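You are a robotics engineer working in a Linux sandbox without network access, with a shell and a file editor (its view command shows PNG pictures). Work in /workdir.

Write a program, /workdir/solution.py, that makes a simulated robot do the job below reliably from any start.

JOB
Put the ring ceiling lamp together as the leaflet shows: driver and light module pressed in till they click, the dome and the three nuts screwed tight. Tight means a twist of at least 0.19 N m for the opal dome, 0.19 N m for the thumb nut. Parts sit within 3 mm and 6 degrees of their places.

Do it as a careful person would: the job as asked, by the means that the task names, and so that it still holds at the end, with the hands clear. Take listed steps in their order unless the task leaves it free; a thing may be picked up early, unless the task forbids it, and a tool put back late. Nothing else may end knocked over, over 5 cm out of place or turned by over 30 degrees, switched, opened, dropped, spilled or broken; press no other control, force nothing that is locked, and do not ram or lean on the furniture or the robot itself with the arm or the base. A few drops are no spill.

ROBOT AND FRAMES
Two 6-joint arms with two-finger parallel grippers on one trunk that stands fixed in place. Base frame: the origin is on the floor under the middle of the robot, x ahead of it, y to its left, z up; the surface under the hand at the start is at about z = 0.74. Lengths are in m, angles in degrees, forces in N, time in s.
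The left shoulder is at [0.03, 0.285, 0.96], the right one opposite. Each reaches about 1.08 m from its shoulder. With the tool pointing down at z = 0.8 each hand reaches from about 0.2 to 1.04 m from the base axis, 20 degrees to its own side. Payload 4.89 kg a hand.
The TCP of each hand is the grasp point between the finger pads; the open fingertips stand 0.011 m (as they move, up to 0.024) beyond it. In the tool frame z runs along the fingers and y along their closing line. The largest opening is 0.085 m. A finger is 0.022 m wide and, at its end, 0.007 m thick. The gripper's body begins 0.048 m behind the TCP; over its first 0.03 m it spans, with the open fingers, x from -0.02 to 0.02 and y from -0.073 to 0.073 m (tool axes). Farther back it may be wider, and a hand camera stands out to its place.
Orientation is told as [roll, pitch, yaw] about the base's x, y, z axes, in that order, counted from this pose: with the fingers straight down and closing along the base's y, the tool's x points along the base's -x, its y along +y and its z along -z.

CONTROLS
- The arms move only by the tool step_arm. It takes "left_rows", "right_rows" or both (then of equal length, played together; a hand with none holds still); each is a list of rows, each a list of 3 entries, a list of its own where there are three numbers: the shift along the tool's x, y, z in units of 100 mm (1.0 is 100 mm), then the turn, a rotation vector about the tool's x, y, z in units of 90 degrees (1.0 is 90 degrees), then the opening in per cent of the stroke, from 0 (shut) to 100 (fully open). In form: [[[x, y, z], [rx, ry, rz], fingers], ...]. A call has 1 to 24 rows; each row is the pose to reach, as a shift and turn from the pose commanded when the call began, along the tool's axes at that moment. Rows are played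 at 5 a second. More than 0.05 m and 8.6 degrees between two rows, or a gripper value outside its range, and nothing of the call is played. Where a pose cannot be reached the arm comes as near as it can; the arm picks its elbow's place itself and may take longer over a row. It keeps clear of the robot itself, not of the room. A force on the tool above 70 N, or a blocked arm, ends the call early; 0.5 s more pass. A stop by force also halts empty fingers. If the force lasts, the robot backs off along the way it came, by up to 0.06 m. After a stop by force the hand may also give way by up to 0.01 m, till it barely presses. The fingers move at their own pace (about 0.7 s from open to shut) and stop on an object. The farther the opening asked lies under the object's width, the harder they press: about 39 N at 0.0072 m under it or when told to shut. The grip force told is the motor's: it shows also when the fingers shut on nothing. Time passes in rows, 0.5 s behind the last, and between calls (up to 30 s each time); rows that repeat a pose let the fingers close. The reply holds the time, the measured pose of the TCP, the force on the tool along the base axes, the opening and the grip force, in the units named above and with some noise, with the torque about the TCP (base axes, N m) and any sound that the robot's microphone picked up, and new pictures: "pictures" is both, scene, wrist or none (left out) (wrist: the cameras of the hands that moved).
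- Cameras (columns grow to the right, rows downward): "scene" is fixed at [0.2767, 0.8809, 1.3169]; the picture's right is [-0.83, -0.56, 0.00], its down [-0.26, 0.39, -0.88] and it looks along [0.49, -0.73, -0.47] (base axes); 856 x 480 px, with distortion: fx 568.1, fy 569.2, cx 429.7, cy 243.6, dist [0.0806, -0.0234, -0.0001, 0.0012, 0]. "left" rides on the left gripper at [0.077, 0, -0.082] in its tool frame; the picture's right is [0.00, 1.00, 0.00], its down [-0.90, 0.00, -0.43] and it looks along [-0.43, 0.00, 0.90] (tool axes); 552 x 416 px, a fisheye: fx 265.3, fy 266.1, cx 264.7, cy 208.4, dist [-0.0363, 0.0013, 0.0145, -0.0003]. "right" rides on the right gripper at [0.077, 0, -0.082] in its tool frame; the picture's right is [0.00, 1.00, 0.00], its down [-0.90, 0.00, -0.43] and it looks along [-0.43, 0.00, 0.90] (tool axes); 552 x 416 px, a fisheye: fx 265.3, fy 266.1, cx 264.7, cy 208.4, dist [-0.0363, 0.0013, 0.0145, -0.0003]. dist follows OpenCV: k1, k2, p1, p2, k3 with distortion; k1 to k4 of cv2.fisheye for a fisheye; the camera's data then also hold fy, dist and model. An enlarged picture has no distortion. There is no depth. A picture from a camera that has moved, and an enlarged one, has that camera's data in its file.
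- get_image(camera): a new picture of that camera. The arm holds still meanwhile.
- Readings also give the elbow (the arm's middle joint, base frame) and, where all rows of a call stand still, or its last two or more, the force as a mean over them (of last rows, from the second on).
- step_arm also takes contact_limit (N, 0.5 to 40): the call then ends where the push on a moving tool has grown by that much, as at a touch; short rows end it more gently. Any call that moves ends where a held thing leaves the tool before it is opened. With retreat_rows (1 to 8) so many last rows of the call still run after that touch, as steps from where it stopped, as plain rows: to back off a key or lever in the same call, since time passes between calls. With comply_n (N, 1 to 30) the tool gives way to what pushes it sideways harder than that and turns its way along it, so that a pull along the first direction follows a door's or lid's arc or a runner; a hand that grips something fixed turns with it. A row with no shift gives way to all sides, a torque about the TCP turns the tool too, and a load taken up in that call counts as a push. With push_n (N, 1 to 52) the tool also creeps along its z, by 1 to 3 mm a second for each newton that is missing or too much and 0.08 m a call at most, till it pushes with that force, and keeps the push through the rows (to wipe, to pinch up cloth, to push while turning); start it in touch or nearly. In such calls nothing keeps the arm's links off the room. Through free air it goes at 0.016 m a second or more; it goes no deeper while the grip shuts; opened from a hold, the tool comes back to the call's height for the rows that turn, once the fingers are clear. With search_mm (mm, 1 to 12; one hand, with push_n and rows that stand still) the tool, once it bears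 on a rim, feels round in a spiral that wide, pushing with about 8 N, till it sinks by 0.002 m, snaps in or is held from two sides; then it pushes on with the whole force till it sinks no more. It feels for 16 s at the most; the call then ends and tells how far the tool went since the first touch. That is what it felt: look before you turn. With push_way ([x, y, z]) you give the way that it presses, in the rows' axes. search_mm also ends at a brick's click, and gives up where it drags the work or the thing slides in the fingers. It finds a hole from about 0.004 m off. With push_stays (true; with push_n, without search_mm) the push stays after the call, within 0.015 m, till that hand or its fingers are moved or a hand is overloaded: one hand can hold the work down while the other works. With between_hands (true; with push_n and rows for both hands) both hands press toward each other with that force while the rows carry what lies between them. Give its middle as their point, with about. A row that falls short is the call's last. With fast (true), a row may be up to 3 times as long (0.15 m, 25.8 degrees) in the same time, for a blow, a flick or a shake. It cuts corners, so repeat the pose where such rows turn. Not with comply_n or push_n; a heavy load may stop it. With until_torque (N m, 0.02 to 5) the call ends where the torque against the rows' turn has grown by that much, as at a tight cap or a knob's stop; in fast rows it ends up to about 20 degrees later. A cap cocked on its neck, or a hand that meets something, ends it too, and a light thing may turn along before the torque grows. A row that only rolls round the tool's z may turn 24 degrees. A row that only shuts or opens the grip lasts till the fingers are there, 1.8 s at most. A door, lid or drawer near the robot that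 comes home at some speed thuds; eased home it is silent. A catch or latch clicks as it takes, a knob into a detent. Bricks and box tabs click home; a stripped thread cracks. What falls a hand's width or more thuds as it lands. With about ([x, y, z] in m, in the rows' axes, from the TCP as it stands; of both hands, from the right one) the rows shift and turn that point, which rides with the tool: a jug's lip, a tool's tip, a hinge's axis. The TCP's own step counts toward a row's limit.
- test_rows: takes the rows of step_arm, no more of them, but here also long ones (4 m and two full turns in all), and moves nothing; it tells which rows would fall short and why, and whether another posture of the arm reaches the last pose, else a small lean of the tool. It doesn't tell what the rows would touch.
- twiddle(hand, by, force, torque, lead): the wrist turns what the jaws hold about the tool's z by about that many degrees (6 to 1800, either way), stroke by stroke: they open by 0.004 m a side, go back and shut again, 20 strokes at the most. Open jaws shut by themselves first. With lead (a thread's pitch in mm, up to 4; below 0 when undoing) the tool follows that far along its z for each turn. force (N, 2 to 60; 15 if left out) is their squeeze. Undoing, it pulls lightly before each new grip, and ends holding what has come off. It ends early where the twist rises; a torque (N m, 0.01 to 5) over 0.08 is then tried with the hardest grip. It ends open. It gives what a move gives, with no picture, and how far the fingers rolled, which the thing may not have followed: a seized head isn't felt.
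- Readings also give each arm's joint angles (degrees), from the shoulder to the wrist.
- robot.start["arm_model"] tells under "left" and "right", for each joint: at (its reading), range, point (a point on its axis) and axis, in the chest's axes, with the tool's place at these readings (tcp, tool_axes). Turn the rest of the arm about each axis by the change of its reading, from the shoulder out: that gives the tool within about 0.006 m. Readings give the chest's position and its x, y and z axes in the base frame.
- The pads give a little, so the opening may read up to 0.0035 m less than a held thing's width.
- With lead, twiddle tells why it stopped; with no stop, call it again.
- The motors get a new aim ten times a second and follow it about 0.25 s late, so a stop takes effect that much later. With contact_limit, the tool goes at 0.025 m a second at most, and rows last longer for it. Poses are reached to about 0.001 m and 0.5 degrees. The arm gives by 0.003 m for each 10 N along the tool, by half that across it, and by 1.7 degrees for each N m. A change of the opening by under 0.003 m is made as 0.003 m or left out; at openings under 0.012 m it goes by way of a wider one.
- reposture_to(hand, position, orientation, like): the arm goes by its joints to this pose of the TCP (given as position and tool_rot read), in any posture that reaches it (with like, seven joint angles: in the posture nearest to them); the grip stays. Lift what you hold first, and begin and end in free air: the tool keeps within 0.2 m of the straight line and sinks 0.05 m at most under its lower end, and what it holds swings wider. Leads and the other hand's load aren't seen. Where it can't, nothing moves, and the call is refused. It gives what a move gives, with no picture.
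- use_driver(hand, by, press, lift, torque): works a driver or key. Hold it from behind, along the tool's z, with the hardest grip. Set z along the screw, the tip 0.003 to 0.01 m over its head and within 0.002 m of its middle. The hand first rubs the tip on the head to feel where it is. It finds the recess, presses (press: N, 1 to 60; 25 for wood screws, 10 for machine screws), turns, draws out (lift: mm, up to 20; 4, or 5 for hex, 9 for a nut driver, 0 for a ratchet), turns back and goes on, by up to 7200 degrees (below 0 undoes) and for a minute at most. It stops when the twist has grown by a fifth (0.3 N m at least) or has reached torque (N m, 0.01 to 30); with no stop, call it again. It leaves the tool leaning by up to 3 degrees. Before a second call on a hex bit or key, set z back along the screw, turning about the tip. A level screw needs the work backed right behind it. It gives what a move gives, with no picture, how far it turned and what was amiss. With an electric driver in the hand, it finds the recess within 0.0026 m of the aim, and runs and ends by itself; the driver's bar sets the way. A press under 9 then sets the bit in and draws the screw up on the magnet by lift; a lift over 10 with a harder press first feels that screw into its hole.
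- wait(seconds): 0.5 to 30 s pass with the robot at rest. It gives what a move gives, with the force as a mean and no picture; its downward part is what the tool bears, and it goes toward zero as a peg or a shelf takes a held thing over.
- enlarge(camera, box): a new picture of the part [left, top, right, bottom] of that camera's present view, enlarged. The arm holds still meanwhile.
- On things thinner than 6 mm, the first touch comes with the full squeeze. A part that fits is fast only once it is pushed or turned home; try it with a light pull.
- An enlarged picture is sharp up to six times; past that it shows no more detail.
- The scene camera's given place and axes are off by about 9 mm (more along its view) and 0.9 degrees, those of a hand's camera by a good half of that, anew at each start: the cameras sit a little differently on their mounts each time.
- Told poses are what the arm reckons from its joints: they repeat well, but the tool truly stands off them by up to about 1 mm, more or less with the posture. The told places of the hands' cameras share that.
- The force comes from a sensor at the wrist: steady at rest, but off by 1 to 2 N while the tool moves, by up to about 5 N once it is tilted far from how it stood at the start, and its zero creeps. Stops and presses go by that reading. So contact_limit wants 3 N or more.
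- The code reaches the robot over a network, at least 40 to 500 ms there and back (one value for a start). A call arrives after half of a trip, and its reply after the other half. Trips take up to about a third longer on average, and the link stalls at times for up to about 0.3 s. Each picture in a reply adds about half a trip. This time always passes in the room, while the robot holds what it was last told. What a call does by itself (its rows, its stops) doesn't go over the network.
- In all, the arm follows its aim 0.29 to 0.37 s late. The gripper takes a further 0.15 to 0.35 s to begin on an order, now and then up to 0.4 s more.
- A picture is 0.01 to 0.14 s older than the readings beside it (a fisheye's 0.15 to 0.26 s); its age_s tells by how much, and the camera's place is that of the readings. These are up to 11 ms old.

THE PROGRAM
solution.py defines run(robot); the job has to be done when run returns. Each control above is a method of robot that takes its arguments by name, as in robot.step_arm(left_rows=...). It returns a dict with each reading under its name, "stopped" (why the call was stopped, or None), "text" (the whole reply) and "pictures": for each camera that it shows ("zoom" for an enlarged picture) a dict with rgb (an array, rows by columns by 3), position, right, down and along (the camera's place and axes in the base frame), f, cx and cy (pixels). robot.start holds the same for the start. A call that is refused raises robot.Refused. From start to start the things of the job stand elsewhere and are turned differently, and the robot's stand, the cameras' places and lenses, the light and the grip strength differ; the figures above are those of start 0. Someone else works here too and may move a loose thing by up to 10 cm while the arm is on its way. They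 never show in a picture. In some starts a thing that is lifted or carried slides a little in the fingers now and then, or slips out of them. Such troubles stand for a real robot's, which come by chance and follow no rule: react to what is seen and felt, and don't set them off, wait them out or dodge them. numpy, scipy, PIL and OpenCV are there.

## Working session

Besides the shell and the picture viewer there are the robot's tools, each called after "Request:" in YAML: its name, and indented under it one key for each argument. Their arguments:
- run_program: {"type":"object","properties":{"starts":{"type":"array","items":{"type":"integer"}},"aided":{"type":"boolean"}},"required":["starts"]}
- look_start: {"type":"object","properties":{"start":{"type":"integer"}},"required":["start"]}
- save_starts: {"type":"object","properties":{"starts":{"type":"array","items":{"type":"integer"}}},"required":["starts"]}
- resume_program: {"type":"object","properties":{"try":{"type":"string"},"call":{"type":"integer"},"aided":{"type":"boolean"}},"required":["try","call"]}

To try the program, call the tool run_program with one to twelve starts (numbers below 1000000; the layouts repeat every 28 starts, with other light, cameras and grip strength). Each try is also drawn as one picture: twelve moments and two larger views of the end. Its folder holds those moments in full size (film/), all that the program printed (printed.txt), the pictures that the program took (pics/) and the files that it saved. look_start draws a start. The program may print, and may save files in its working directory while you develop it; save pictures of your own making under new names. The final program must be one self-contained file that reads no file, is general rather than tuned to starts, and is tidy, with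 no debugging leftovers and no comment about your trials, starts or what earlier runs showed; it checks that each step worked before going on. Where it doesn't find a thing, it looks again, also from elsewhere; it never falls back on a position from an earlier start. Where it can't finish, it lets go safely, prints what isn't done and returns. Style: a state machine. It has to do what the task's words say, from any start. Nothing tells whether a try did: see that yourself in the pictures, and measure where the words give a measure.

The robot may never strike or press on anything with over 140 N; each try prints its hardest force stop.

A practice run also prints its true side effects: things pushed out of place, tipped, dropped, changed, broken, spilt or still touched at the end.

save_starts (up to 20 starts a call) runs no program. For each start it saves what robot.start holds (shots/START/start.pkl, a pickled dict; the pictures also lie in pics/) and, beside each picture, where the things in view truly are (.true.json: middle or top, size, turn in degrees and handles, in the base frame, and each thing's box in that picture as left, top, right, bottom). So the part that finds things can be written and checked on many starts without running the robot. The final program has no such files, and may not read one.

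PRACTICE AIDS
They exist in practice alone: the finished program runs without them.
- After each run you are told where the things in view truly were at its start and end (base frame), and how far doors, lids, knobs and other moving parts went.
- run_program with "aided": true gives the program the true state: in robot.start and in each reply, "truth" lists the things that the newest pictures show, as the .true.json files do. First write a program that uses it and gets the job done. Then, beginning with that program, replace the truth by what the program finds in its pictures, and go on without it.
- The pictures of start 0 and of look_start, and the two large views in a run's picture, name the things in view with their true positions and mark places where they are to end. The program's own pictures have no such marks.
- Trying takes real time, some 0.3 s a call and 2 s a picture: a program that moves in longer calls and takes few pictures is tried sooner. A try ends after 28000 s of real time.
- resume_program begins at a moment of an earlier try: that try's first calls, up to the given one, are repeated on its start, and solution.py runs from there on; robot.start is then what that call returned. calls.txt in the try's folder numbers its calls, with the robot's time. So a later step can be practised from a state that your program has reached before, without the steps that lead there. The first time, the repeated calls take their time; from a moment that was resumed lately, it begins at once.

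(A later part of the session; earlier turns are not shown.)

```bash
cd /workdir; cat src/g_job.py | tail -n +421; cat src/e_hand.py
```

```text
        missed, self.misses, self.brought = self.misses, 0, False
        return State.INSPECT if missed else State.CHOOSE

    def align(self):
        hand, bench = self.left, self.bench
        self.target = self.seating()
        if bench.lamp_shift().any() or Pose(R=self.target.R @ DOWN).tilt > 5.0 or self.misses >= 2:
            return State.SET_DOWN
        self.brought = True
        self.travel(hand, self.target.at_height(self.ceiling))
        self.measure_hold()
        self.target = self.seating(self.target)
        if Pose(R=self.target.R @ DOWN).tilt > 5.0:
            return State.SET_DOWN
        if self.step.shape is not PLATE:
            lamp = self.find_lamp(hand.view(), 0.005, self.done)
            if lamp is None:
                return State.INSPECT
            moved = (bench.lamp.pose @ self.step.seat).inverse() @ lamp @ self.step.seat
            if np.linalg.norm(moved.p) > 0.001 or abs(moved.yaw) > 1.5:
                bench.lamp.pose = lamp
        return State.LOWER

    def lower(self):
        hand, step = self.left, self.step

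        def above(foot):
            return self.target.shifted((foot - step.seat.p[2]) * UP)

        def sink(foot, pace):
            """Lets the part find its own way down; tells whether it came that far."""
            return any(hand.go(hand.aim.at_height(above(foot).p[2]), step=pace, contact_limit=8, comply_n=2)
                       for _ in range(2))

        self.target = self.seating(self.target)
        hand.move(self.target.at_height(self.ceiling))
        free = hand.go(above(step.mouth + 0.008), step=0.005, contact_limit=6)
        if free:
            self.measure_hold()
            self.target = self.seating(self.target)
            hand.move(above(step.mouth + 0.004))
            free = sink(max(step.mouth - 0.008, step.rest + 0.002), 0.001)
        if free and step.shape.wheel:
            before = self.held
            self.measure_hold()
            free, self.held = (before.inverse() @ self.held).tilt < 2.5, before
        if free and (not step.shape.wheel and step.mouth < step.rest + 0.01 or sink(step.rest + 0.002, 0.004)):
            hand.go(hand.aim.at_height(above(step.rest - 0.004).p[2]), step=0.001, contact_limit=6)
        if not step.shape.wheel and above(step.rest + 0.0025).p[2] < hand.pose.p[2] < above(step.mouth + 0.003).p[2]:
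            hand.play([hand.aim] * 4, push_n=6, search_mm=3)
            hand.aim, self.fixed = hand.pose, step.clicks and "snap" in hand.reply["text"]
        if not hand.laden:
            raise Stopped
        if hand.pose.p[2] > above(step.rest + 0.0025).p[2]:
            self.misses += 1
            hand.go(hand.aim.at_height(self.ceiling), step=0.005, contact_limit=15, comply_n=2)
            return State.ALIGN
        self.placed = True
        if step.thread:
            axis = self.bench.lamp.pose.out(step.seat.p)
            self.held = hand.pose.inverse() @ Pose(axis).at_height(self.bench.table + step.rest)
            return State.TURN
        return State.PRESS if step.clicks else State.RELEASE

    def press(self):
        hand, step, lamp = self.left, self.step, self.bench.lamp.pose
        top = lamp.out(step.seat.p + (step.shape.height + fingertip(0.0)) * UP)
        if self.held is None:
            home = min((tool_pose(top, lamp.yaw + yaw) for yaw in WINDOWS), key=lambda pose: abs(hand.roll(pose)))
            hand.fingers(0.0)
            self.travel(hand, home.at_height(self.ceiling))
            hand.go(home.shifted(0.012 * UP), step=0.005, contact_limit=5)
            if hand.go(home.shifted(-0.004 * UP), step=0.002, contact_limit=5):
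                self.brought = self.placed = False
                return State.INSPECT
        for push in (20, 26) if self.held else (25, 35):
            hand.play([hand.aim] * 8, push_n=push)
            self.fixed |= "snap" in hand.reply["text"]
            if self.fixed:
                break
        if self.held is None:
            self.fixed |= abs(hand.pose.p[2] - top[2]) < 0.001
            hand.move(hand.aim.at_height(self.ceiling), step=0.02)
            return State.INSPECT
        return State.RELEASE

    def turn(self):
        hand, step = self.left, self.step
        first = self.turned == 0
        angle = min(60 * ((hand.roll(hand.aim) + ROLL) // 60), 120 if first and step.shape is NUT else 300)
        if step.shape is NUT:
            self.snug = self.twist(angle, 8.0 if first else 23.0, push_n=4, until_torque=0.15)
        else:
            self.snug = self.twist(angle, 8.0, push_n=6, until_torque=0.19)
        if not hand.holds(step.shape.width):
            raise Stopped
        if self.snug and self.turned < 0.6 * step.thread:
            self.twist(10.0, 4.0, push_n=4)
            self.snug = hand.reading("torque")[2] > 0.12
        if self.snug and first:
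            self.twist(-min(self.turned + 30, ROLL - hand.roll(hand.aim)), 8.0)
            self.turned, self.snug, self.placed = 0.0, False, False
            self.misses += 1
            hand.go(hand.aim.at_height(self.ceiling), step=0.002, contact_limit=6)
            return State.ALIGN
        return State.REGRIP if self.turned < 1.5 * step.thread else State.RELEASE

    def regrip(self):
        hand, step, lamp = self.left, self.step, self.bench.lamp.pose
        shape = step.shape
        foot = np.interp(self.turned, [0.0, step.thread], [step.rest, step.seat.p[2]])
        place = step.seat.at_height(foot + shape.tips + PAD).p
        grasps = [Grasp(hand, pads_at(lamp, place, yaw, 0), shape.width, True) for yaw in step.yaws]
        self.grasp = max(grasps, key=lambda grasp: hand.roll(grasp.pose) - 999 * (not hand.reaches(grasp.pose)))
        grip = self.grasp.pose
        lift = 0.03 * (shape is DOME) * UP
        if self.held is None:
            hand.asked = shape.width + shape.slack
            self.travel(hand, grip.at_height(self.ceiling))
        else:
            self.let_go(shape.slack)
            hand.move(hand.aim.shifted(lift), step=0.015)
            angle = hand.roll(grip) - hand.roll(hand.aim)
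            count = int(abs(angle) // 23) + 1
            if not hand.play([hand.aim @ Pose(R=spin(-angle * k / count)) for k in range(1, count + 1)]):
                raise Stopped
        if hand.aim.p[2] > grip.p[2] + 0.005:
            hand.move(grip.at_height(hand.aim.p[2]))
            if not hand.go(grip, step=0.005, contact_limit=6):
                raise Stopped
        hand.settle(grip)
        hand.fingers(0.0)
        self.held = Pose([0.0, 0.0, shape.tips + fingertip(shape.width)], DOWN)
        if not hand.holds(shape.width):
            return State.RELEASE
        return State.TIGHTEN if self.snug else State.TURN

    def tighten(self):
        """A stop by torque backs the hand off a little, so the last of the twist is given without one."""
        step = self.step
        self.snug = self.twist(45.0, 3.0, push_n=5, until_torque=step.torque)
        if not self.snug:
            return State.REGRIP
        self.twist(*((80.0, 16.0) if step.shape is NUT else (10.0, 4.0)), push_n=5)
        self.fixed = True
        return State.RELEASE

    def release(self):
        self.let_go(self.step.shape.slack)
        self.left.move(self.left.aim.at_height(self.ceiling), step=0.015)
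        return State.INSPECT

    def inspect(self):
        hand, bench, step = self.use(self.left), self.bench, self.step
        steps = self.done + self.placed
        for attempt in range(4):
            pose = hand.viewpoint(bench.lamp.pose.p, 0.21 + 0.03 * attempt, 45.0 * wrap(attempt, 3))
            view = self.look_from(hand, pose, bench.lamp.pose.out(Lamp(STEPS[:steps]).bounds(0.004)))
            lamp = self.find_lamp(view, 0.005, steps)
            if lamp:
                break
            bench.lamp.pose = self.find_lamp(hand.view(), 0.12, steps) or bench.lamp.pose
        else:
            return State.GIVE_UP
        bench.lamp.pose = lamp
        if self.held:
            return State.ALIGN
        fallen = self.brought or self.lost is not None
        self.placed = fallen and self.sits(view)
        if not self.placed:
            self.brought, self.fixed, self.turned, self.misses = False, False, 0.0, 0
            return State.SEARCH if fallen else State.CHOOSE
        if (step.clicks or step.thread) and not self.fixed:
            return State.PRESS if step.clicks else State.REGRIP
        self.done += 1
        bench.lamp.shape = Lamp(STEPS[:self.done])
        self.begin_step()
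        return State.CHOOSE

    def recover(self):
        hand, bench = self.hand, self.bench
        hand.rest()
        hand.aim, lost = hand.pose, self.held and not hand.laden
        if lost:
            self.lost = Thing(self.thing.shape, bench.standing(hand.pose @ self.held), 0.0)
        if self.held and (self.placed or lost):
            self.let_go(self.thing.shape.slack)
        if hand.aim.p[2] < self.ceiling:
            hand.go(hand.aim.at_height(self.ceiling), step=0.005, contact_limit=15)
        if self.held:
            return State.ALIGN if self.grasp.final else State.SET_DOWN
        if lost:
            bench.note(self.look_from(hand, hand.viewpoint(self.lost.pose.p, 0.24)), self.missing)
        return State.INSPECT if bench.lamp else State.SURVEY

    def give_up(self):
        if self.held and not self.placed:
            self.set_down()
        return State.PUT_DOWN

    def put_down(self):
        if self.held:
            self.hand.go(self.hand.aim.at_height(self.bench.table), step=0.004, contact_limit=5)
            self.let_go(self.thing.shape.slack)
        return State.FINISH

    def finish(self):
        for hand in (self.hand, self.left, self.right):
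            self.park(hand)
        return State.END


def run(robot):
    Job(robot).run()

# ---------------------------------------------------------------------------------------------
# A hand
# ---------------------------------------------------------------------------------------------

STROKE = 0.085      # the fingers' largest opening
ROLL = 162.0        # how far the wrist may roll either way


def tool_pose(p, yaw, lean=(0.0, 0.0, 0.0)):
    """The tool's pose with the fingers down, turned by `yaw` and then leant by a rotation vector."""
    return Pose(p, turn(lean) @ spin(yaw) @ DOWN)


@functools.lru_cache
def gripper_points(opening):
    """Points on the gripper's skin in the tool frame, and how much room to spare each one needs."""
    points, spare = [], []
    for index, (low, high) in enumerate(gripper_boxes(opening)):
        step, room = (0.005, 0.0) if index < 12 else (0.012, 0.006)
        sides = [np.linspace(a, b, int((b - a) / step) + 2) for a, b in zip(low, high)]
        box = np.array(list(itertools.product(*sides)))
        points.append(box[np.any((box == low) | (box == high), 1)])
        spare.append(np.full(len(points[-1]), room))
    return np.vstack(points), np.concatenate(spare)


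class Stopped(Exception):
    """A move through free air ended early."""


class Hand:
    """One arm with its gripper and camera."""

    def __init__(self, robot, name):
        self.robot, self.name = robot, name
        self.side = 1 if name == "left" else -1
        self.shoulder = np.add(robot.start["chest position"], robot.start["arm_model"][name]["point"][0])
        self.mount = Pose(CAMERA_AT, CAMERA_AXES)
        self.calibrated = False
        self.parked = False
        self.reply = robot.start
        self.aim = self.pose
        self.asked = STROKE
        self.resting = True

    def reading(self, what):
        return np.array(self.reply[self.name + "_" + what])

    @property
    def pose(self):
        angles = Rotation.from_euler("xyz", self.reading("tool_rot"), degrees=True)
        return Pose(self.reading("position"), angles.as_matrix() @ DOWN)

    @property
    def opening(self):
        return float(self.reading("opening"))

    def posture(self, pose):
        """The arm's bearing at this pose of the tool, and its joints from the hand to the forearm's end."""
        last = pose.p - 0.242 * pose.R[:, 2] - self.shoulder
        out = bearing(last) + self.side * np.degrees(np.arcsin(0.127 / max(np.hypot(*last[:2]), 0.13)))
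        middle = last - 0.1 * unit(np.cross(pose.R[:, 2], heading(out + 90)))
        return out, np.array([last, middle, (middle @ heading(out)) * heading(out) + middle[2] * UP])

    def stretch(self, pose):
        """The distance from the shoulder to the forearm's end."""
        return float(np.linalg.norm(self.posture(pose)[1][2]))

    def roll(self, pose):
        """How far the wrist is rolled from its middle at this pose."""
        last, middle, _ = self.posture(pose)[1]
        return bearing((middle - last) @ pose.R)

    def yaw(self, pose):
        """The tool's yaw at this pose, counted on past a half turn where the wrist's roll takes it there."""
        about = self.posture(pose)[0] + self.roll(pose)
        return about + wrap(Pose(R=pose.R @ DOWN).yaw - about)

    def reaches(self, pose, stretch=0.806):
        return 0.3 < self.stretch(pose) < stretch and abs(self.roll(pose)) < ROLL

    def effort(self, pose):
        """A measure of how far the wrist has to roll for this pose and how far the arm has to stretch."""
        return abs(self.roll(pose) - self.roll(self.pose)) / 180 + 3 * self.stretch(pose)

    def body(self, pose, opening):
        """Points of the gripper and the wrist at this pose, and the room that each one needs."""
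        skin, joints = gripper_points(opening), self.posture(pose)[1]
        joints = np.vstack([joints, np.outer([0.9, 0.8, 0.7], joints[2])]) + self.shoulder
        return np.vstack([pose.out(skin[0]), joints]), np.r_[skin[1], np.full(len(joints), 0.065)]

    def facing(self, point, lean, aside=0.0):
        """The tool at this point with its camera on the robot's side, or turned `aside`, and leaning outward."""
        out = bearing(point - self.shoulder)
        return tool_pose(point, out + aside, -lean * heading(out + 90))

    def viewpoint(self, point, height, aside=0.0, least_lean=0, ahead=0.015):
        """A pose within reach from which the camera looks down on the point, the TCP this high above it."""
        for lean in range(least_lean, 61, 5):
            pose = self.facing(point, lean, aside)
            pose = pose.shifted(-pose.R @ [ahead, 0.0, height / np.cos(np.radians(lean))])
            pose = pose.at_height(point[2] + height)
            if self.reaches(pose, 0.8):
                break
        return pose

    def path(self, start, end, step, turn_step=8.0):
        """Poses from one to the other, with the wrist rolled the way round that its joint allows."""
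        leans = [lean_of(-pose.R[:, 2]) for pose in (start, end)]
        yaws = [self.yaw(pose) for pose in (start, end)]
        angle = abs(yaws[1] - yaws[0]) + np.linalg.norm(leans[1] - leans[0])
        count = int(np.ceil(max(np.linalg.norm(end.p - start.p) / step, angle / turn_step, 1)))
        return [tool_pose(*(a + (b - a) * t for a, b in ((start.p, end.p), yaws, leans)))
                for t in np.arange(1, count + 1) / count]

    def play(self, poses, **options):
        """Moves through the poses; tells whether all of them were played."""
        self.resting = self.parked = False
        for first in range(0, len(poses), 20):
            chunk = poses[first:first + 20]
            rows = [[(10 * self.aim.into(pose.p)).tolist(), (turn_of(self.aim.R.T @ pose.R) / 90).tolist(),
                     100 * self.asked / STROKE] for pose in chunk]
            self.reply = self.robot.step_arm(**{self.name + "_rows": rows}, **options)
            self.aim = chunk[-1].at_height(self.pose.p[2]) if "push_n" in options else chunk[-1]
            if self.reply["stopped"]:
                self.aim = self.pose
                return False
        return True

    def go(self, *targets, step=0.04, **options):
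        """Moves along straight lines, easing in and out."""
        poses, start = [], self.aim
        for target in targets:
            poses += self.path(start, target, step)
            start = target
        if np.linalg.norm(poses[0].p - self.aim.p) > 0.012:
            poses = self.path(self.aim, poses[0], step / 2, 90.0) + poses[1:]
            before = poses[-2] if len(poses) > 1 else self.aim
            poses = poses[:-1] + self.path(before, poses[-1], step / 3, 90.0)
        done = self.play(poses, **options)
        if done and self.strays(0.0012, 0.7) and np.linalg.norm(self.reading("force")) < 8:
            self.rest()
            if self.strays(0.0012, 0.7):
                self.aim = self.pose
        return done

    def move(self, *targets, step=0.04):
        if not self.go(*targets, step=step):
            raise Stopped

    def strays(self, distance, angle, target=None):
        target = target or self.aim
        return (np.linalg.norm(self.pose.p - target.p) > distance
                or np.linalg.norm(turn_of(target.R @ self.pose.R.T)) > angle)

    def corrected(self, target):
        """The aim that takes the tool from where it truly stands to the target."""
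        return Pose(self.aim.p + target.p - self.pose.p, target.R @ self.pose.R.T @ self.aim.R)

    def settle(self, target):
        """Brings the tool as near to the target as the joints' friction lets it come."""
        for _ in range(3):
            if apart(self.pose.p, target.p) < 0.0003 and not self.strays(0.001, 0.4, target):
                break
            self.play(self.path(self.aim, self.corrected(target), 0.01))

    def fingers(self, opening):
        self.asked = float(np.clip(opening, 0.0, STROKE))
        self.play([self.aim] * 2)

    @property
    def laden(self):
        return self.asked == 0 and self.opening > 0.005

    def holds(self, width):
        return self.laden and -0.0045 < self.opening - width < 0.004

    def rest(self):
        self.reply = self.robot.wait(seconds=0.5)
        self.resting = True

    def view(self, points=None):
        """A picture from the hand's camera: the whole of it, or enlarged around the points."""
        if not self.resting:
            self.rest()
        if points is None:
            picture = self.robot.get_image(camera=self.name)["pictures"][self.name]
        else:
            whole = View(self.robot.start["pictures"][self.name], MIDDLE, STROKE, self.mount)
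            whole.camera = self.pose @ self.mount
            pixels = whole.project(points)
            low, high = np.clip([pixels.min(0), pixels.max(0)], 0, whole.size - 1)
            half = min(max(np.max(high - low) / 2, 45), 170)
            middle = np.clip((low + high) / 2, half, whole.size - 1 - half)
            box = np.round(np.r_[middle - half, middle + half]).astype(int).tolist()
            picture = self.robot.enlarge(camera=self.name, box=box)["pictures"]["zoom"]
        return View(picture, self.pose.p, self.opening, self.mount)
```

```bash
cd /workdir; cat src/f_bench.py src/d_find.py
```

```text
# ---------------------------------------------------------------------------------------------
# What is known of the table, and where a hand has room on it
# ---------------------------------------------------------------------------------------------

TRAVEL = 0.17       # the TCP's height above the table on its way, with what it holds clear of the studs
FAR_STUD = 0.885    # how far from the left shoulder a stud may stand


class Grasp:
    """How a hand takes a thing, with the pads' place at the origin of `pads`.

    From a `final` grasp the thing can go straight into the lamp.
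    """

    def __init__(self, hand, pads, width, final, slack=0.018):
        self.hand, self.width, self.final = hand, width, final
        self.pose = pads.shifted(-pads.R[:, 2] * (fingertip(width) - PAD))
        self.opening = min(width + slack, STROKE)


def pads_at(pose, place, yaw, tilt):
    """The pose of the pads for a grip on a thing that has this pose."""
    return pose @ tool_pose(place, yaw, tilt * heading(yaw + 90))


class Bench:
    """The table's height, the cells known to be its top, the lamp and the loose things."""

    def __init__(self, shoulder, lamp=None):
        self.shoulder, self.lamp = shoulder, lamp
        self.table = 0.74
        self.top = np.zeros(GRID.shape[:2], bool)
        self.beyond = np.zeros(GRID.shape[:2])
        self.things = []
        self.goal = None            # where the lamp is to go so that a hand can get at a thing

    def standing(self, pose):
        """The pose set upright on the table."""
        return Pose(pose.p, spin(pose.yaw)).at_height(self.table)

    def perched(self, thing):
        """Whether the thing has fallen onto something, and doesn't stand on the table."""
        return bool(thing.pose.p[2] > self.table + 0.004 or thing.pose.tilt > 1.5)

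    def in_lamp(self, thing):
        return self.perched(thing) and not thing.shape.wheel

    def others(self, thing=None, sure=False):
        return [other for other in self.things + [self.lamp]
                if other not in (None, thing) and (other.sure or not sure)]

    def note(self, view, shapes):
        """Takes in a whole picture: which things are gone and which are new."""
        chart = Chart(view, self.table)
        self.things = [thing for thing in self.things if not chart.lacks(thing)]
        for new in chart.things(shapes, self.others(sure=True)):
            same = [thing for thing in self.things if new.is_at(thing)]
            if all(not thing.sure and thing.quality < new.quality for thing in same):
                new.failed_looks = max([thing.failed_looks for thing in same], default=0)
                self.things = [thing for thing in self.things if thing not in same] + [new]
        self.top |= chart.open
        top = self.top.copy()
        for thing in self.others():
            if thing.quality > -0.2:
                top |= hull_mask(thing.pose.out(thing.shape.bounds(0.004)))
        top = ndimage.binary_fill_holes(ndimage.binary_closing(top, iterations=6))
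        self.beyond = CELL * (ndimage.distance_transform_edt(~top) - ndimage.distance_transform_edt(top))

    def off_top(self, points):
        """How far the points lie outside the table's free top; less than nothing inside it."""
        return ndimage.map_coordinates(self.beyond, cells_of(points).T[::-1], order=0, mode="nearest")

    def likely(self, quality=-0.3):
        """The things that are worth a close look."""
        return [thing for thing in self.things if thing.failed_looks < 2 and thing.quality > quality
                and self.off_top(thing.pose.p[None])[0] < 0.02]

    def candidates(self, shape, quality=-0.3):
        """The things that may be of this shape, the likeliest first."""
        return sorted((thing for thing in self.likely(quality) if thing.may_be(shape)),
                      key=lambda thing: thing.failed_looks - thing.sure - thing.quality - 0.4 * (thing.shape is shape))

    def gaps(self, points, without, within=0.09):
        """How far each point is from the nearest thing; all that is not the table's top counts as a steep bank."""
        gaps = 0.5 * (points[:, 2] - self.table) - 0.87 * self.off_top(points)
        for thing in self.others(without):
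            local = thing.pose.into(points)
            near = np.hypot(local[:, 0], local[:, 1]) < thing.shape.radius + within
            near &= local[:, 2] < thing.shape.height + 0.09
            for centre, inner, outer, _, high in thing.shape.tubes if near.any() else ():
                off = np.hypot(local[near, 0] - centre[0], local[near, 1] - centre[1])
                gap = np.maximum(np.maximum(off - outer, inner - off), local[near, 2] - high)
                gaps[near] = np.minimum(gaps[near], gap - 0.004 * (not thing.sure))
        return gaps

    def clearance(self, hand, pose, opening, without):
        """The least room that the hand has at this pose; less than none where it is out of reach."""
        if not (hand.reaches(pose) and hand.reaches(pose.at_height(self.table + TRAVEL))):
            return -np.inf
        points, spare = hand.body(pose, opening)
        if np.min(points[:, 2] - spare) < self.table + 0.001:
            return -np.inf
        return float(np.min(self.gaps(points, without) - spare))

    def grasp(self, hand, thing, pose, final, lean, least):
        """The roomiest grasp of the thing at this pose with the tool leaning so far, if there is one."""
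        best, least_cost = None, np.inf
        for place, yaw, tilt, width in thing.shape.grips(final, lean):
            grasp = Grasp(hand, pads_at(pose, place, yaw, tilt), width, final)
            room = self.clearance(hand, grasp.pose, grasp.opening, thing)
            cost = abs(hand.roll(grasp.pose)) / 180 - min(room, 0.016) / 0.008 + 3 * hand.stretch(grasp.pose)
            if room > least and cost < least_cost:
                best, least_cost = grasp, cost
        return best

    def snatch(self, hand, thing, tried):
        """The best grasp of a thing that lies in the lamp; those like the tried ones come last."""
        best, least_cost = None, np.inf
        for place, yaw, tilt, width in thing.shape.snatches():
            grasp = Grasp(hand, pads_at(thing.pose, place, yaw, tilt), width, False, 0.008)
            room = self.clearance(hand, grasp.pose.shifted(0.001 * UP), grasp.opening, thing)
            cost = (abs(tilt) / 30 + 100 * apart(place, MIDDLE) + abs(wrap(yaw, 90.0)) / 20 - 1000 * min(room, 0.003)
                    + 3 * sum(np.linalg.norm(grasp.pose.R - other.pose.R) < 0.5 for other in tried))
            if room > -0.006 and cost < least_cost:
                best, least_cost = grasp, cost
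        return best

    def plan(self, hands, thing, final, margins=(0.004, 0.001)):
        """A final grasp if one is asked for and can be had, else the most upright one of either hand."""
        tries = [(hands[0], True, 0)] * final + [(hand, False, lean) for lean in range(0, 51, 5) for hand in hands]
        for least, (hand, last, lean) in itertools.product(margins, tries):
            grasp = self.grasp(hand, thing, thing.pose, last, lean, least)
            if grasp:
                return grasp
        return None

    def with_lamp(self, shape, shift=MIDDLE):
        """A bench that bears nothing but the lamp, grown to this shape and shifted."""
        bench = copy.copy(self)
        bench.things, bench.lamp = [], Thing(shape, self.lamp.pose.shifted(shift), 1.0, True)
        return bench

    def lamp_shift(self):
        """How the lamp has to be shifted: to its goal, or just so that all its studs are within reach."""
        if self.goal is not None:
            return self.goal - self.lamp.pose.p
        shifts = lattice(0.12, 0.005)
        spare = 0.005 * np.any(np.abs(shifts) > 0.001, 1)
        studs = self.lamp.pose.out(STUDS) + shifts[:, None] - self.shoulder
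        faults = np.maximum(np.hypot(studs[..., 0], studs[..., 1]).max(1) + spare - FAR_STUD, 0)
        return np.round(shifts[np.argmin(20 * faults + np.linalg.norm(shifts, axis=1))], 4)

    def in_path(self, thing, shift):
        """Whether the lamp may run into the thing with this shift. Drawn by a stud, it swings aside a little."""
        offs = [apart(thing.pose.p, self.lamp.pose.p + shift * t) - 0.35 * np.linalg.norm(shift * t)
                for t in (0.0, 0.25, 0.5, 0.75, 1.0)]
        return min(offs) < min(offs[0], self.lamp.shape.radius + thing.shape.radius + 0.015)

    def uncover(self, hands, thing):
        """Gives the lamp the nearest goal where it lets a hand get at the thing; tells whether there is one."""
        def cost(shift):
            return np.linalg.norm(shift) + 0.04 * sum(self.in_path(other, shift) for other in self.likely())

        lamp = self.lamp
        for shift in sorted(lattice(0.15, 0.03), key=cost)[1:]:
            goal = lamp.pose.p + shift
            if (apart(goal, self.shoulder) + STUD_CIRCLE < FAR_STUD and not self.in_path(thing, shift)
                    and self.off_top(goal[None])[0] < -lamp.shape.radius
                    and self.with_lamp(lamp.shape, shift).plan(hands, thing, False, [0.01])):
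                self.goal = goal
                return True
        return False

    def in_the_way(self):
        """The perched things and those in the lamp's path."""
        shift, things = self.lamp_shift(), self.likely()
        return list(filter(self.perched, things)) + [thing for thing in things if self.in_path(thing, shift)]

    def overhung(self, left, steps):
        """The brass things that would be hard to take once the lamp has grown by these steps."""
        grown = self.with_lamp(Lamp(steps))
        return [thing for thing in self.likely()
                if thing.shape.colour == BRASS and not grown.grasp(left, thing, thing.pose, True, 0, 0.006)]

    def lying_on(self, plate):
        return [thing for thing in self.likely() if thing is not plate and apart(thing.pose.p, plate.pose.p)
                < plate.shape.radius + thing.shape.radius + 0.01 * (not thing.sure)]

    def raised(self, hand, tool):
        """The tool's pose, raised as far as it takes to keep the gripper off the table."""
        points, spare = gripper_points(hand.opening)
        return tool.shifted(max(self.table + 0.002 - np.min(tool.out(points)[:, 2] - spare), 0.0) * UP)

    def free_place(self, thing, hand, left, held):
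        """Where to stand the held thing: a free place from which the left hand can take it well."""
        shape, now = thing.shape, hand.pose @ held
        places = GRID[::8, ::8].reshape(-1, 3) + self.table * UP
        reach = 0.91 if isinstance(shape, Ring) else 0.85 if shape is shape.part else 0.7
        places = places[np.linalg.norm((places - self.shoulder)[:, :2], axis=1) < reach]
        room = self.gaps(places + 0.003 * UP, thing, 0.2) - shape.radius
        for middle in (self.lamp.pose.p, self.lamp.pose.p + self.lamp_shift()):
            room = np.minimum(room, np.linalg.norm(places - middle, axis=1) - shape.radius - 0.15)
        places, room = places[room > 0.02], room[room > 0.02]
        ways = np.linalg.norm((places - now.p)[:, :2], axis=1)
        costs = np.abs(ways - 0.1 * self.perched(thing)) + 5 * np.maximum(0.05 - room, 0)
        opening = min(hand.opening + 0.016, STROKE)
        benches = [self] + [self.with_lamp(Lamp(STEPS))] * (shape.colour == BRASS)
        for place in places[np.argsort(costs)]:
            poses = [Pose(place, spin(now.yaw + angle)) for angle in range(0, 360, 30)]
            for pose in sorted(poses, key=lambda pose: hand.effort(pose @ held.inverse()))[:4]:
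                if (self.clearance(hand, self.raised(hand, pose @ held.inverse()), opening, thing) > 0.006
                        and all(bench.grasp(left, thing, pose, True, 0, 0.012) for bench in benches)):
                    return pose
        return None

# ---------------------------------------------------------------------------------------------
# Finding things on the table
# ---------------------------------------------------------------------------------------------

CELL = 0.0025
GRID = np.dstack(np.meshgrid(np.arange(0.2, 1.3, CELL), np.arange(-0.8, 0.9, CELL), [0.0], indexing="ij"))


def cells_of(points):
    """The grid's (column, row) of these points, as OpenCV draws them."""
    return ((np.asarray(points)[..., :2] - GRID[0, 0, :2]) / CELL)[..., ::-1]


def hull_mask(points):
    hull = cv2.convexHull(np.round(16 * cells_of(points)).astype(np.int32))
    return cv2.fillConvexPoly(np.zeros(GRID.shape[:2], np.uint8), hull, 1, shift=4) > 0


def ring_mean(mask, inner, outer):
    """For each cell, the mask's mean over a ring around it."""
    line_up = np.arange(-int(outer / CELL), int(outer / CELL) + 1) * CELL
    radius = np.hypot(line_up[:, None], line_up)
    kernel = ((radius >= inner) & (radius <= outer)).astype(np.float32)
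    return cv2.filter2D(mask.astype(np.float32), -1, kernel / kernel.sum(), borderType=cv2.BORDER_CONSTANT)


class Thing:
    """A part on the table. Its shape and turn are a guess until a close look has made them `sure`."""

    def __init__(self, shape, pose, quality, sure=False):
        self.shape, self.pose, self.quality, self.sure = shape, pose, quality, sure
        self.failed_looks = 0

    def __iter__(self):
        return iter((self.shape, self.pose))

    def may_be(self, shape):
        if self.sure or self.shape.wheel or shape.wheel:
            return self.shape.part is shape
        return self.shape.colour == shape.colour

    def is_at(self, other):
        """Whether this sighting and the other are of the same thing."""
        if self.shape.wheel or other.shape.wheel:
            return self.shape is other.shape
        return self.shape.colour == other.shape.colour and apart(self.pose.p, other.pose.p) < 0.015 + self.shape.radius


class Chart:
    """A picture as a map of the table: which cells are in sight, and which dark, brass, white or bare."""

    def __init__(self, view, table):
        self.view, self.table, self.level = view, table, table + 0.012
        coarse = np.dstack(np.meshgrid(np.arange(1.5, view.size[0], 4), np.arange(1.5, view.size[1], 4)))
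        clear = view.shows(view.on_level(coarse, self.level).reshape(-1, 3)).reshape(coarse.shape[:2])
        clear = cv2.resize(ndimage.binary_erosion(clear).astype(np.float32), tuple(view.size.tolist()))
        logs = np.log(cv2.GaussianBlur(view.rgb, (0, 0), 0.9) + 8)
        grey, hue = logs.mean(2), logs[..., :2].mean(2) - logs[..., 2]
        grey -= np.percentile(grey[clear > 0.5], 70)
        hue -= np.percentile(hue[(clear > 0.5) & (np.abs(grey) < 0.25)], 62)
        pixels = view.project(GRID + self.level * UP).astype(np.float32)
        clear, grey, hue = (cv2.remap(image, pixels, None, cv2.INTER_LINEAR) for image in (clear, grey, hue))
        self.seen = clear > 0.5
        self.brass = self.seen & (hue > 0.3)
        self.dark = self.seen & (grey < -0.62) & ~self.brass
        plain = self.seen & ~self.dark & ~self.brass & (hue > -0.032)
        grey -= ring_mean(grey * plain, 0.0, 0.06) / np.maximum(ring_mean(plain, 0.0, 0.06), 0.05)
        self.bare = plain & (grey < 0.17)
        self.white = self.seen & ~(self.dark | self.brass | self.bare)
        self.open = ndimage.binary_opening(self.bare, iterations=3)
        wide = ndimage.binary_erosion(self.bare, iterations=6)
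        self.top = hull_mask(GRID[wide]) if wide.any() else wide

    def cast(self, points, z=None):
        """The points as the camera sees them against the level z, which is the chart's own if left out."""
        eye = self.view.camera.p
        return eye + (points - eye) * ((z or self.level) - eye[2]) / (points[..., 2:] - eye[2])

    def shadow(self, shape, pose, count=None):
        """The cells that the thing's tubes cover."""
        mask = np.zeros(GRID.shape[:2], bool)
        for centre, inner, outer, low, high in shape.tubes[:count]:
            ends = [self.cast(pose.out(centre + lathe([(inner, z)], 24))) for z in (low, high)]
            hole = hull_mask(ends[0]) & hull_mask(ends[1]) if inner > 0.03 else False
            body = hull_mask(self.cast(pose.out(centre + lathe([(outer, low), (outer, high)], 24))))
            mask |= body & np.logical_not(hole)
        return mask

    def lacks(self, thing):
        """Whether the table is plainly bare where the thing should be."""
        radius = thing.shape.radius - 0.006 if thing.shape.wheel else 0.004
        cells = cells_of(self.cast(thing.pose.out(lathe([(radius, thing.shape.face)], 24))))
        filled = ndimage.binary_dilation(~self.bare, iterations=3 if thing.sure else 7)
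        return np.mean(ndimage.map_coordinates(~filled, cells.T[::-1], order=0)) > 0.4

    def wheel(self, shape, free):
        """The canopy, the plate or a ring, if the free cells show it."""
        eye = self.view.camera.p
        radius = shape.radius * (eye[2] - self.level) / (eye[2] - self.table - shape.face)

        def share(mask, inner, outer):
            return ring_mean(mask & free, inner, outer) / np.maximum(ring_mean(self.seen & free, inner, outer), 0.6)

        rim = share(~self.bare & self.seen, radius - 0.009, radius - 0.003)
        around = share(self.bare, radius + 0.016, radius + 0.024)
        if shape is PLATE:
            inside = np.minimum(share(self.dark, 0.045, 0.075), 3 * share(self.brass, 0.0, 0.035))
        elif shape is CANOPY:
            inside = share(~self.bare & self.seen, 0.0, 0.075) - 8 * share(self.brass, 0.0, 0.05)
        else:
            inside = share(self.bare, radius - 0.05, radius - 0.03) + 0.25
        dark = share(self.dark, radius - 0.012, radius)
        score = np.minimum(np.minimum(rim, inside), np.minimum(around + 0.3, dark + 0.45)) + 0.3 * (rim + around + dark)
        if np.max(score * self.top) < 1.35:
            return []
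        best = np.unravel_index(np.argmax(score * self.top), score.shape)
        place = self.cast(GRID[best] + self.level * UP, self.table + shape.face) - shape.face * UP
        return [Thing(shape, Pose(place), score[best] - np.linalg.norm(place - eye))]

    def blobs(self, shapes, free):
        """The small things among the free cells, each with the shape whose outline suits it best."""
        sheet = ring_mean(ring_mean(self.open, 0.0, 0.042) < 0.02, 0.0, 0.046) > 1e-4
        free = free & self.top
        spotted = self.brass & (ring_mean(self.white, 0.0, 0.02) > 0.3)
        white = ndimage.binary_fill_holes(ndimage.binary_closing((self.white | spotted) & free, iterations=2))
        white = ndimage.binary_opening(white, iterations=3) & free
        joined = ndimage.binary_dilation(white & sheet, iterations=2)
        white &= ~sheet
        things = []
        for colour, mask in ((GREY, white), (BRASS, self.brass & free & ~white)):
            labels, count = ndimage.label(mask)
            for label in range(1, count + 1):
                blob = labels == label
                if not (0.0006, 0.00015)[colour] < blob.sum() * CELL ** 2 < 0.008:
                    continue
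                border = ndimage.binary_dilation(blob, iterations=5) & ~ndimage.binary_dilation(blob, iterations=2)
                if self.bare[border].mean() > 0.5 and self.open[border].mean() > 0.25:
                    guesses = [self.outline(shape, angle, blob) for shape in shapes if shape.colour == colour
                               for angle in (range(0, 180, 15) if shape is DRIVER else [0])]
                    for thing in sorted(guesses, key=lambda guess: guess.quality)[-1:]:
                        thing.quality -= 0.5 * joined[blob].any()
                        things.append(thing)
        return things

    def outline(self, shape, angle, blob):
        """The shape put where the blob is; its quality tells how well the two cover each other."""
        middle = GRID[blob].mean(0)
        pose = Pose(middle + self.table * UP, spin(angle))
        for _ in range(2):
            mask = hull_mask(self.cast(pose.out(shape.cloud)))
            pose = pose.shifted(middle - GRID[mask].mean(0)) if mask.any() else pose
        mask = hull_mask(self.cast(pose.out(shape.cloud)))
        spotted = shape.colour == GREY and self.brass[blob].any()
        cover = np.sum(mask & blob) / np.sum(mask | blob) - 2.5 * np.sum(blob & ~mask) / np.sum(blob)
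        cover -= 0.3 * (spotted != (shape is MODULE))
        return Thing(shape, pose, cover - np.linalg.norm(pose.p - self.view.camera.p))

    def strays(self, shape, lamp):
        """What lies loose in the lamp and has this shape's colour; the chart's table is the lamp's floor."""
        inside = np.linalg.norm((GRID - lamp.pose.p)[..., :2], axis=2) < CANOPY.radius
        inside[inside] = self.view.shows(GRID[inside] + self.level * UP, [lamp])
        labels, count = ndimage.label(ring_mean(inside & (self.white, self.brass)[shape.colour], 0.0, 0.008) > 0.5)
        return [Thing(shape, Pose(GRID[labels == label + 1].mean(0) + self.table * UP), 0.0) for label in range(count)]

    def things(self, shapes, known=()):
        """The things of these shapes that the chart shows, besides the known ones."""
        free = np.ones(GRID.shape[:2], bool)
        for shape, pose in known:
            free &= ~ndimage.binary_dilation(self.shadow(shape, pose), iterations=2)
        wheels = [thing for shape in shapes if shape.wheel for thing in self.wheel(shape, free)]
        for shape, pose in wheels:
            free &= ~ndimage.binary_dilation(self.shadow(shape, pose, 1), iterations=3)
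        return wheels + self.blobs([shape for shape in shapes if not shape.wheel], free)
```

```bash
cd /workdir; cat dev/trace.py; grep -n "" runs/040_start45/log.txt | grep -n -E "nut" | head -5; awk '/TURN/{c++} {print NR": "$0}' runs/040_start45/log.txt | grep -E "RELEASE" | tail -5 | cut -c1-200
```

```text
# ---- development only: tracing, overlays, checkpoints ----
import pickle,json,os,time,traceback,zlib
_LOG=open('log.txt','w'); _S=dict(n=0,calls=0,clock=0,job=None,state='',views=[])
def log(*a): print(*a,file=_LOG,flush=True)
def P(pose): return '(%s l%s y%.1f)'%(' '.join('%.1f'%x for x in pose.p*1000),','.join('%.1f'%x for x in lean_of(pose.R[:,2]*np.sign(pose.R[2,2]))[:2]),(pose if pose.R[2,2]>0 else Pose(R=pose.R@DOWN)).yaw)
def F(f): return '%s %s sh %.2f n %d'%(f.shape.name,P(f.pose),f.share,f.count)
def draw(view,fits,others=()):
    im=view.rgb[:,:,::-1].astype(np.uint8).copy()
    for f in fits:
        p,n,s,px,ok=view.match(f.shape,f.pose,others,.0008)
        if len(p):
            for u,g in zip(view.project(p),ok&(np.abs(s)<np.maximum(.9*px,.0004))): cv2.circle(im,tuple((u*16).astype(int)),14,(0,255,0) if g else (0,0,255),-1,cv2.LINE_AA,4)
    return im
def _traced(fn,others_at):
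    def g(view,shape,*a,**k):
        _S['depth']=_S.get('depth',0)+1
        try: f=fn(view,shape,*a,**k)
        finally: _S['depth']-=1
        if _S['depth']: _S.setdefault('inner',[]).append(f); return f
        if fn.__name__=='first_sight': log('     first',F(f[1])); _S['inner']=[]; return f
        _S['n']+=1; inner=_S.pop('inner',[])
        others=a[others_at] if others_at is not None and len(a)>others_at else ()
        extra=' held '+P(view.tool.inverse()@f.pose) if fn.__name__=='spot_held' else ' next '+', '.join('%s %.2f'%(x.shape.name,x.share) for x in sorted(inner,key=lambda x:-x.share) if x is not f and x.share>.5) if inner else ''
        log('     f%03d pic%s %s %s%s'%(_S['n'],getattr(view,'call','?'),fn.__name__,F(f),extra))
        cv2.imwrite('f%03d.jpg'%_S['n'],draw(view,[f],others)); return f
    return g
class Spy:
    def __init__(self,robot,start=None,calls=0):
        self._r=robot; _S['calls']=calls; self.Refused=robot.Refused; self.start=start or robot.start
    def __getattr__(self,k):
        fn=getattr(self._r,k)
        def g(**kw):
            _S['calls']+=1
            try: r=fn(**kw)
            except self._r.Refused as e: log('     REFUSED',k,e); raise
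            _S['clock']=r.get('clock',_S['clock'])
            if 'truth' in r: _S['truth']=r['truth']
            if k=='step_arm':
                h='left' if 'left_rows' in kw else 'right'; opts={a:b for a,b in kw.items() if not a.endswith('_rows')}; short=','.join('%s%s'%(a[:3],b) for a,b in opts.items())
                heard=[l for l in r['text'].split('\n') if 'heard' in l]
                if r['stopped'] or heard or 'push_n' in opts or 'until_torque' in opts:
                    log('     c%d %s %s p%s F%s T%s w%.1f g%.0f %s %s'%(_S['calls'],h[0],short,(np.array(r[h+'_position'])*1000).round(1).tolist(),r[h+'_force'],r[h+'_torque'],r[h+'_opening']*1000,r[h+'_gripper_force'],(r['stopped'] or '').split(';')[0].replace('stopped in ','').replace(' (left hand)','').replace('the torque grew by the amount asked','TORQUE')[:150].replace('the commanded pose now lies on the row\'s line, as far along as the tool got','').replace('the force on the tool changed by as much as was asked','CONTACT'),heard or ''))
            return r
        return g
def _install():
    global spot,spot_held,calibrate,identify,first_sight
    identify=_traced(identify,2); first_sight=_traced(first_sight,None)
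    spot=_traced(spot,2); spot_held=_traced(spot_held,None)
    global spot_askew
    sa=spot_askew
    def spot_askew(views,*a):
        f=sa(views,*a); log('     askew',F(f))
        for v in views[:1]: _S['n']+=1; cv2.imwrite('f%03d.jpg'%_S['n'],draw(v,[f]))
        return f
    cal=calibrate
    def calibrate(views,shape,pose,mount):
        _S['depth']=1; m,f=cal(views,shape,pose,mount); _S['depth']=0; _S['inner']=[]; d=Pose(CAMERA_AT,CAMERA_AXES).inverse()@m
        log('     cal',(d.p*1000).round(1),turn_of(d.R).round(2),F(f))
        for v in views: _S['n']+=1; cv2.imwrite('f%03d.jpg'%_S['n'],draw(v,[f]))
        return m,f
    view=Hand.view
    def hview(self,points=None):
        v=view(self,points); v.call=_S['calls']
        _S['views'].append(dict(call=v.call,hand=self.name,state=_S['state'],focal=v.focal,centre=v.centre,fisheye=v.fisheye,tool=(v.tool.p,v.tool.R),camera=(v.camera.p,v.camera.R),opening=v.opening,truth=_S.get('truth')))
        return v
    Hand.view=hview
    fl=Job.find_lamp
    def find_lamp(self,view,reach,steps):
        p=fl(self,view,reach,steps); log('     lamp',p and P(p)); return p
    Job.find_lamp=find_lamp
    plan=Bench.plan
    def bplan(self,*a):
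        g=plan(self,*a); log('     grasp',g and (g.hand.name,P(g.pose),g.width,g.final,'roll %.0f stretch %.3f'%(g.hand.roll(g.pose),g.hand.stretch(g.pose)))); return g
    Bench.plan=bplan
    def guard(fn):
        def g(self):
            try: return fn(self)
            except (ValueError,cv2.error): log('EXC',traceback.format_exc()); print('EXC',traceback.format_exc()[-300:]); raise
        return g
    for s in State:
        if s is not State.END: setattr(Job,s.name.lower(),guard(getattr(Job,s.name.lower())))
    enter=Job.enter
    def jenter(self,state):
        _S['state']=state.name; h=self.hand
        if state in(State.CHOOSE,State.INSPECT,State.ALIGN,State.RECOVER,State.LOOK) or (state is State.TURN and self.turned==0):
            r=self.robot; self.robot=self.left.robot=self.right.robot=None
            try: _S.setdefault('cp',{})[_S['calls']]=zlib.compress(pickle.dumps((state.name,_freeze(self))),1)
            finally: self.robot=self.left.robot=self.right.robot=r
        log('c%d t%.0f cpu%.0f %s %s%s w%.1f'%(_S['calls'],_S['clock'],time.process_time()-_S['cpu'],state.name,STEPS[self.done].shape.name if self.done<len(STEPS) else '',' turned %.0f'%self.turned if self.turned else '',h.opening*1000)+(' [%s %s%s]'%(self.thing.shape.name,P(self.thing.pose),' aside'*self.aside) if state is State.LOOK else ''))
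        nxt=enter(self,state); _S.setdefault('trail',[]).append((state.name,self.done))
        if state is State.SURVEY: log('     things',' '.join('%s(%.0f,%.0f q%.1f)'%(t.shape.name,*(t.pose.p[:2]*1000),t.quality) for t in self.bench.things))
        return nxt
    Job.enter=jenter
_SH=dict(CANOPY=CANOPY,DRIVER=DRIVER,PLATE=PLATE,MODULE=MODULE,DOME=DOME,SLEEVE=SLEEVE,NUT=NUT,SMALL_RING=SMALL_RING,LARGE_RING=LARGE_RING,**{t.name:t for t in TIPPED})
def _freeze(o,memo=None):
    memo={} if memo is None else memo
    if isinstance(o,Lamp): return ('@lamp',len(o.parts)-1)
    if isinstance(o,Shape): return ('@shape',[k for k,v in _SH.items() if v is o][0])
    if isinstance(o,collections.Counter): return ('@visits',{k.name:v for k,v in o.items()})
    if isinstance(o,(Job,Hand,Bench,Thing,Grasp,Pose)):
        if id(o) in memo: return ('@ref',id(o))
        memo[id(o)]=1; return ('@obj',id(o),type(o).__name__,{k:_freeze(v,memo) for k,v in o.__dict__.items() if k not in('reply','robot')})
    if isinstance(o,list): return [_freeze(x,memo) for x in o]
    if isinstance(o,np.ndarray) and o.ndim==2 and o.shape[0]>100 and o.dtype!=bool: return o.astype(np.float16)
    return o
def _thaw(o,memo):
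    if isinstance(o,tuple) and o and isinstance(o[0],str) and o[0][0]=='@':
        if o[0]=='@lamp': return Lamp(STEPS[:o[1]])
        if o[0]=='@shape': return _SH[o[1]]
        if o[0]=='@visits': return collections.Counter({State[k]:v for k,v in o[1].items() if k in State.__members__})
        if o[0]=='@ref': return memo[o[1]]
        x=memo[o[1]]=object.__new__(globals()[o[2]]); x.__dict__.update({k:_thaw(v,memo) for k,v in o[3].items()}); return x
    if isinstance(o,list): return [_thaw(x,memo) for x in o]
    if isinstance(o,np.ndarray) and o.dtype==np.float16: return o.astype(float)
    return o
def run(robot):
    _install(); _S['cpu']=time.process_time()
    try:
        if robot.start['clock']>0:
            folder,call=min((l.split() for l in open('/workdir/resume.txt')),key=lambda l:abs(float(l[2])-robot.start['clock']) if len(l)>2 else 0)[:2]; call=int(call)
            start=dict(pickle.load(open('/workdir/runs/%s/start.pkl'%folder,'rb'))); start.update({k:v for k,v in robot.start.items() if k!='pictures'})
            pickle.dump(start,open('start.pkl','wb'))
            spy=Spy(robot,start,call); name,frozen=pickle.loads(zlib.decompress(pickle.load(open('/workdir/runs/%s/cp.pkl'%folder,'rb'))[call]))
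            fresh=Job(spy); job=_thaw(frozen,{})
            for a,b in((job,fresh),(job.left,fresh.left),(job.right,fresh.right),(job.bench,fresh.bench)):
                for k,v in b.__dict__.items(): a.__dict__.setdefault(k,v)
            if 'hook' in globals(): name=hook(job,name) or name
            job.run(State[name])
        else:
            pickle.dump(dict(robot.start),open('start.pkl','wb'))
            job=Job(Spy(robot))
            if 'hook' in globals(): hook(job,'SURVEY')
            job.run()
        c=collections.Counter(s for s,_ in _S.get('trail',()))
        print('done %d t%.0f cpu%.0f'%(job.done,_S['clock'],time.process_time()-_S['cpu']),' '.join('%s%d'%(k[:6].lower(),v) for k,v in c.items() if k in('SURVEY','PICK','SET_DOWN','LOWER','RECOVER','DRAW_LAMP','PRESS','LOOK','CIRCLE')))
    except Exception:
        log(traceback.format_exc()); print(traceback.format_exc()[-600:])
    finally:
        pickle.dump(_S.get('cp'),open('cp.pkl','wb')); pickle.dump(_S['views'],open('views.pkl','wb'))
2:2:     things nut(637,150 q0.2) sleeve(661,306 q0.2) cover plate(915,383 q1.5) small ring(720,493 q1.5) sleeve(667,264 q0.2) canopy(802,145 q1.5) large ring(867,-274 q1.3) light module(695,-23 q0.4) dome(972,35 q0.3) driver(1065,120 q-0.7) dome(1080,274 q-0.5) nut(766,-4 q0.4) nut(999,127 q0.3) driver(595,-43 q0.3) sleeve(627,34 q0.3)
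7:7:     things nut(630,159 q0.2) sleeve(653,315 q0.2) cover plate(905,390 q1.5) small ring(715,500 q1.5) sleeve(663,271 q0.2) large ring(865,-261 q1.3) light module(694,-15 q0.5) dome(967,45 q0.3) driver(1067,127 q-0.5) driver(1078,289 q-0.6) nut(763,6 q0.4) nut(993,135 q0.3) driver(596,-35 q0.4) sleeve(626,42 q0.3)
133:133:c269 t463 cpu45 LOOK small ring w85.3 [nut (993.9 134.4 740.0 l0.0,0.0 y0.0) aside]
134:134:     f048 pic273 identify nut (995.2 134.5 740.1 l-0.0,-0.0 y6.0) sh 0.94 n 71 next nut on its head 0.85, nut on its side 0.59
137:137:     f049 pic278 spot nut (995.2 134.4 740.2 l-0.0,-0.0 y5.7) sh 1.00 n 60
225: c441 t731 cpu75 RELEASE sleeve w17.5
274: c552 t908 cpu87 RELEASE large ring w10.0
320: c649 t1075 cpu91 RELEASE nut turned 2260 w24.8
366: c743 t1238 cpu94 RELEASE nut turned 2258 w24.8
474: c949 t1636 cpu163 RELEASE nut turned 120 w0.0
```

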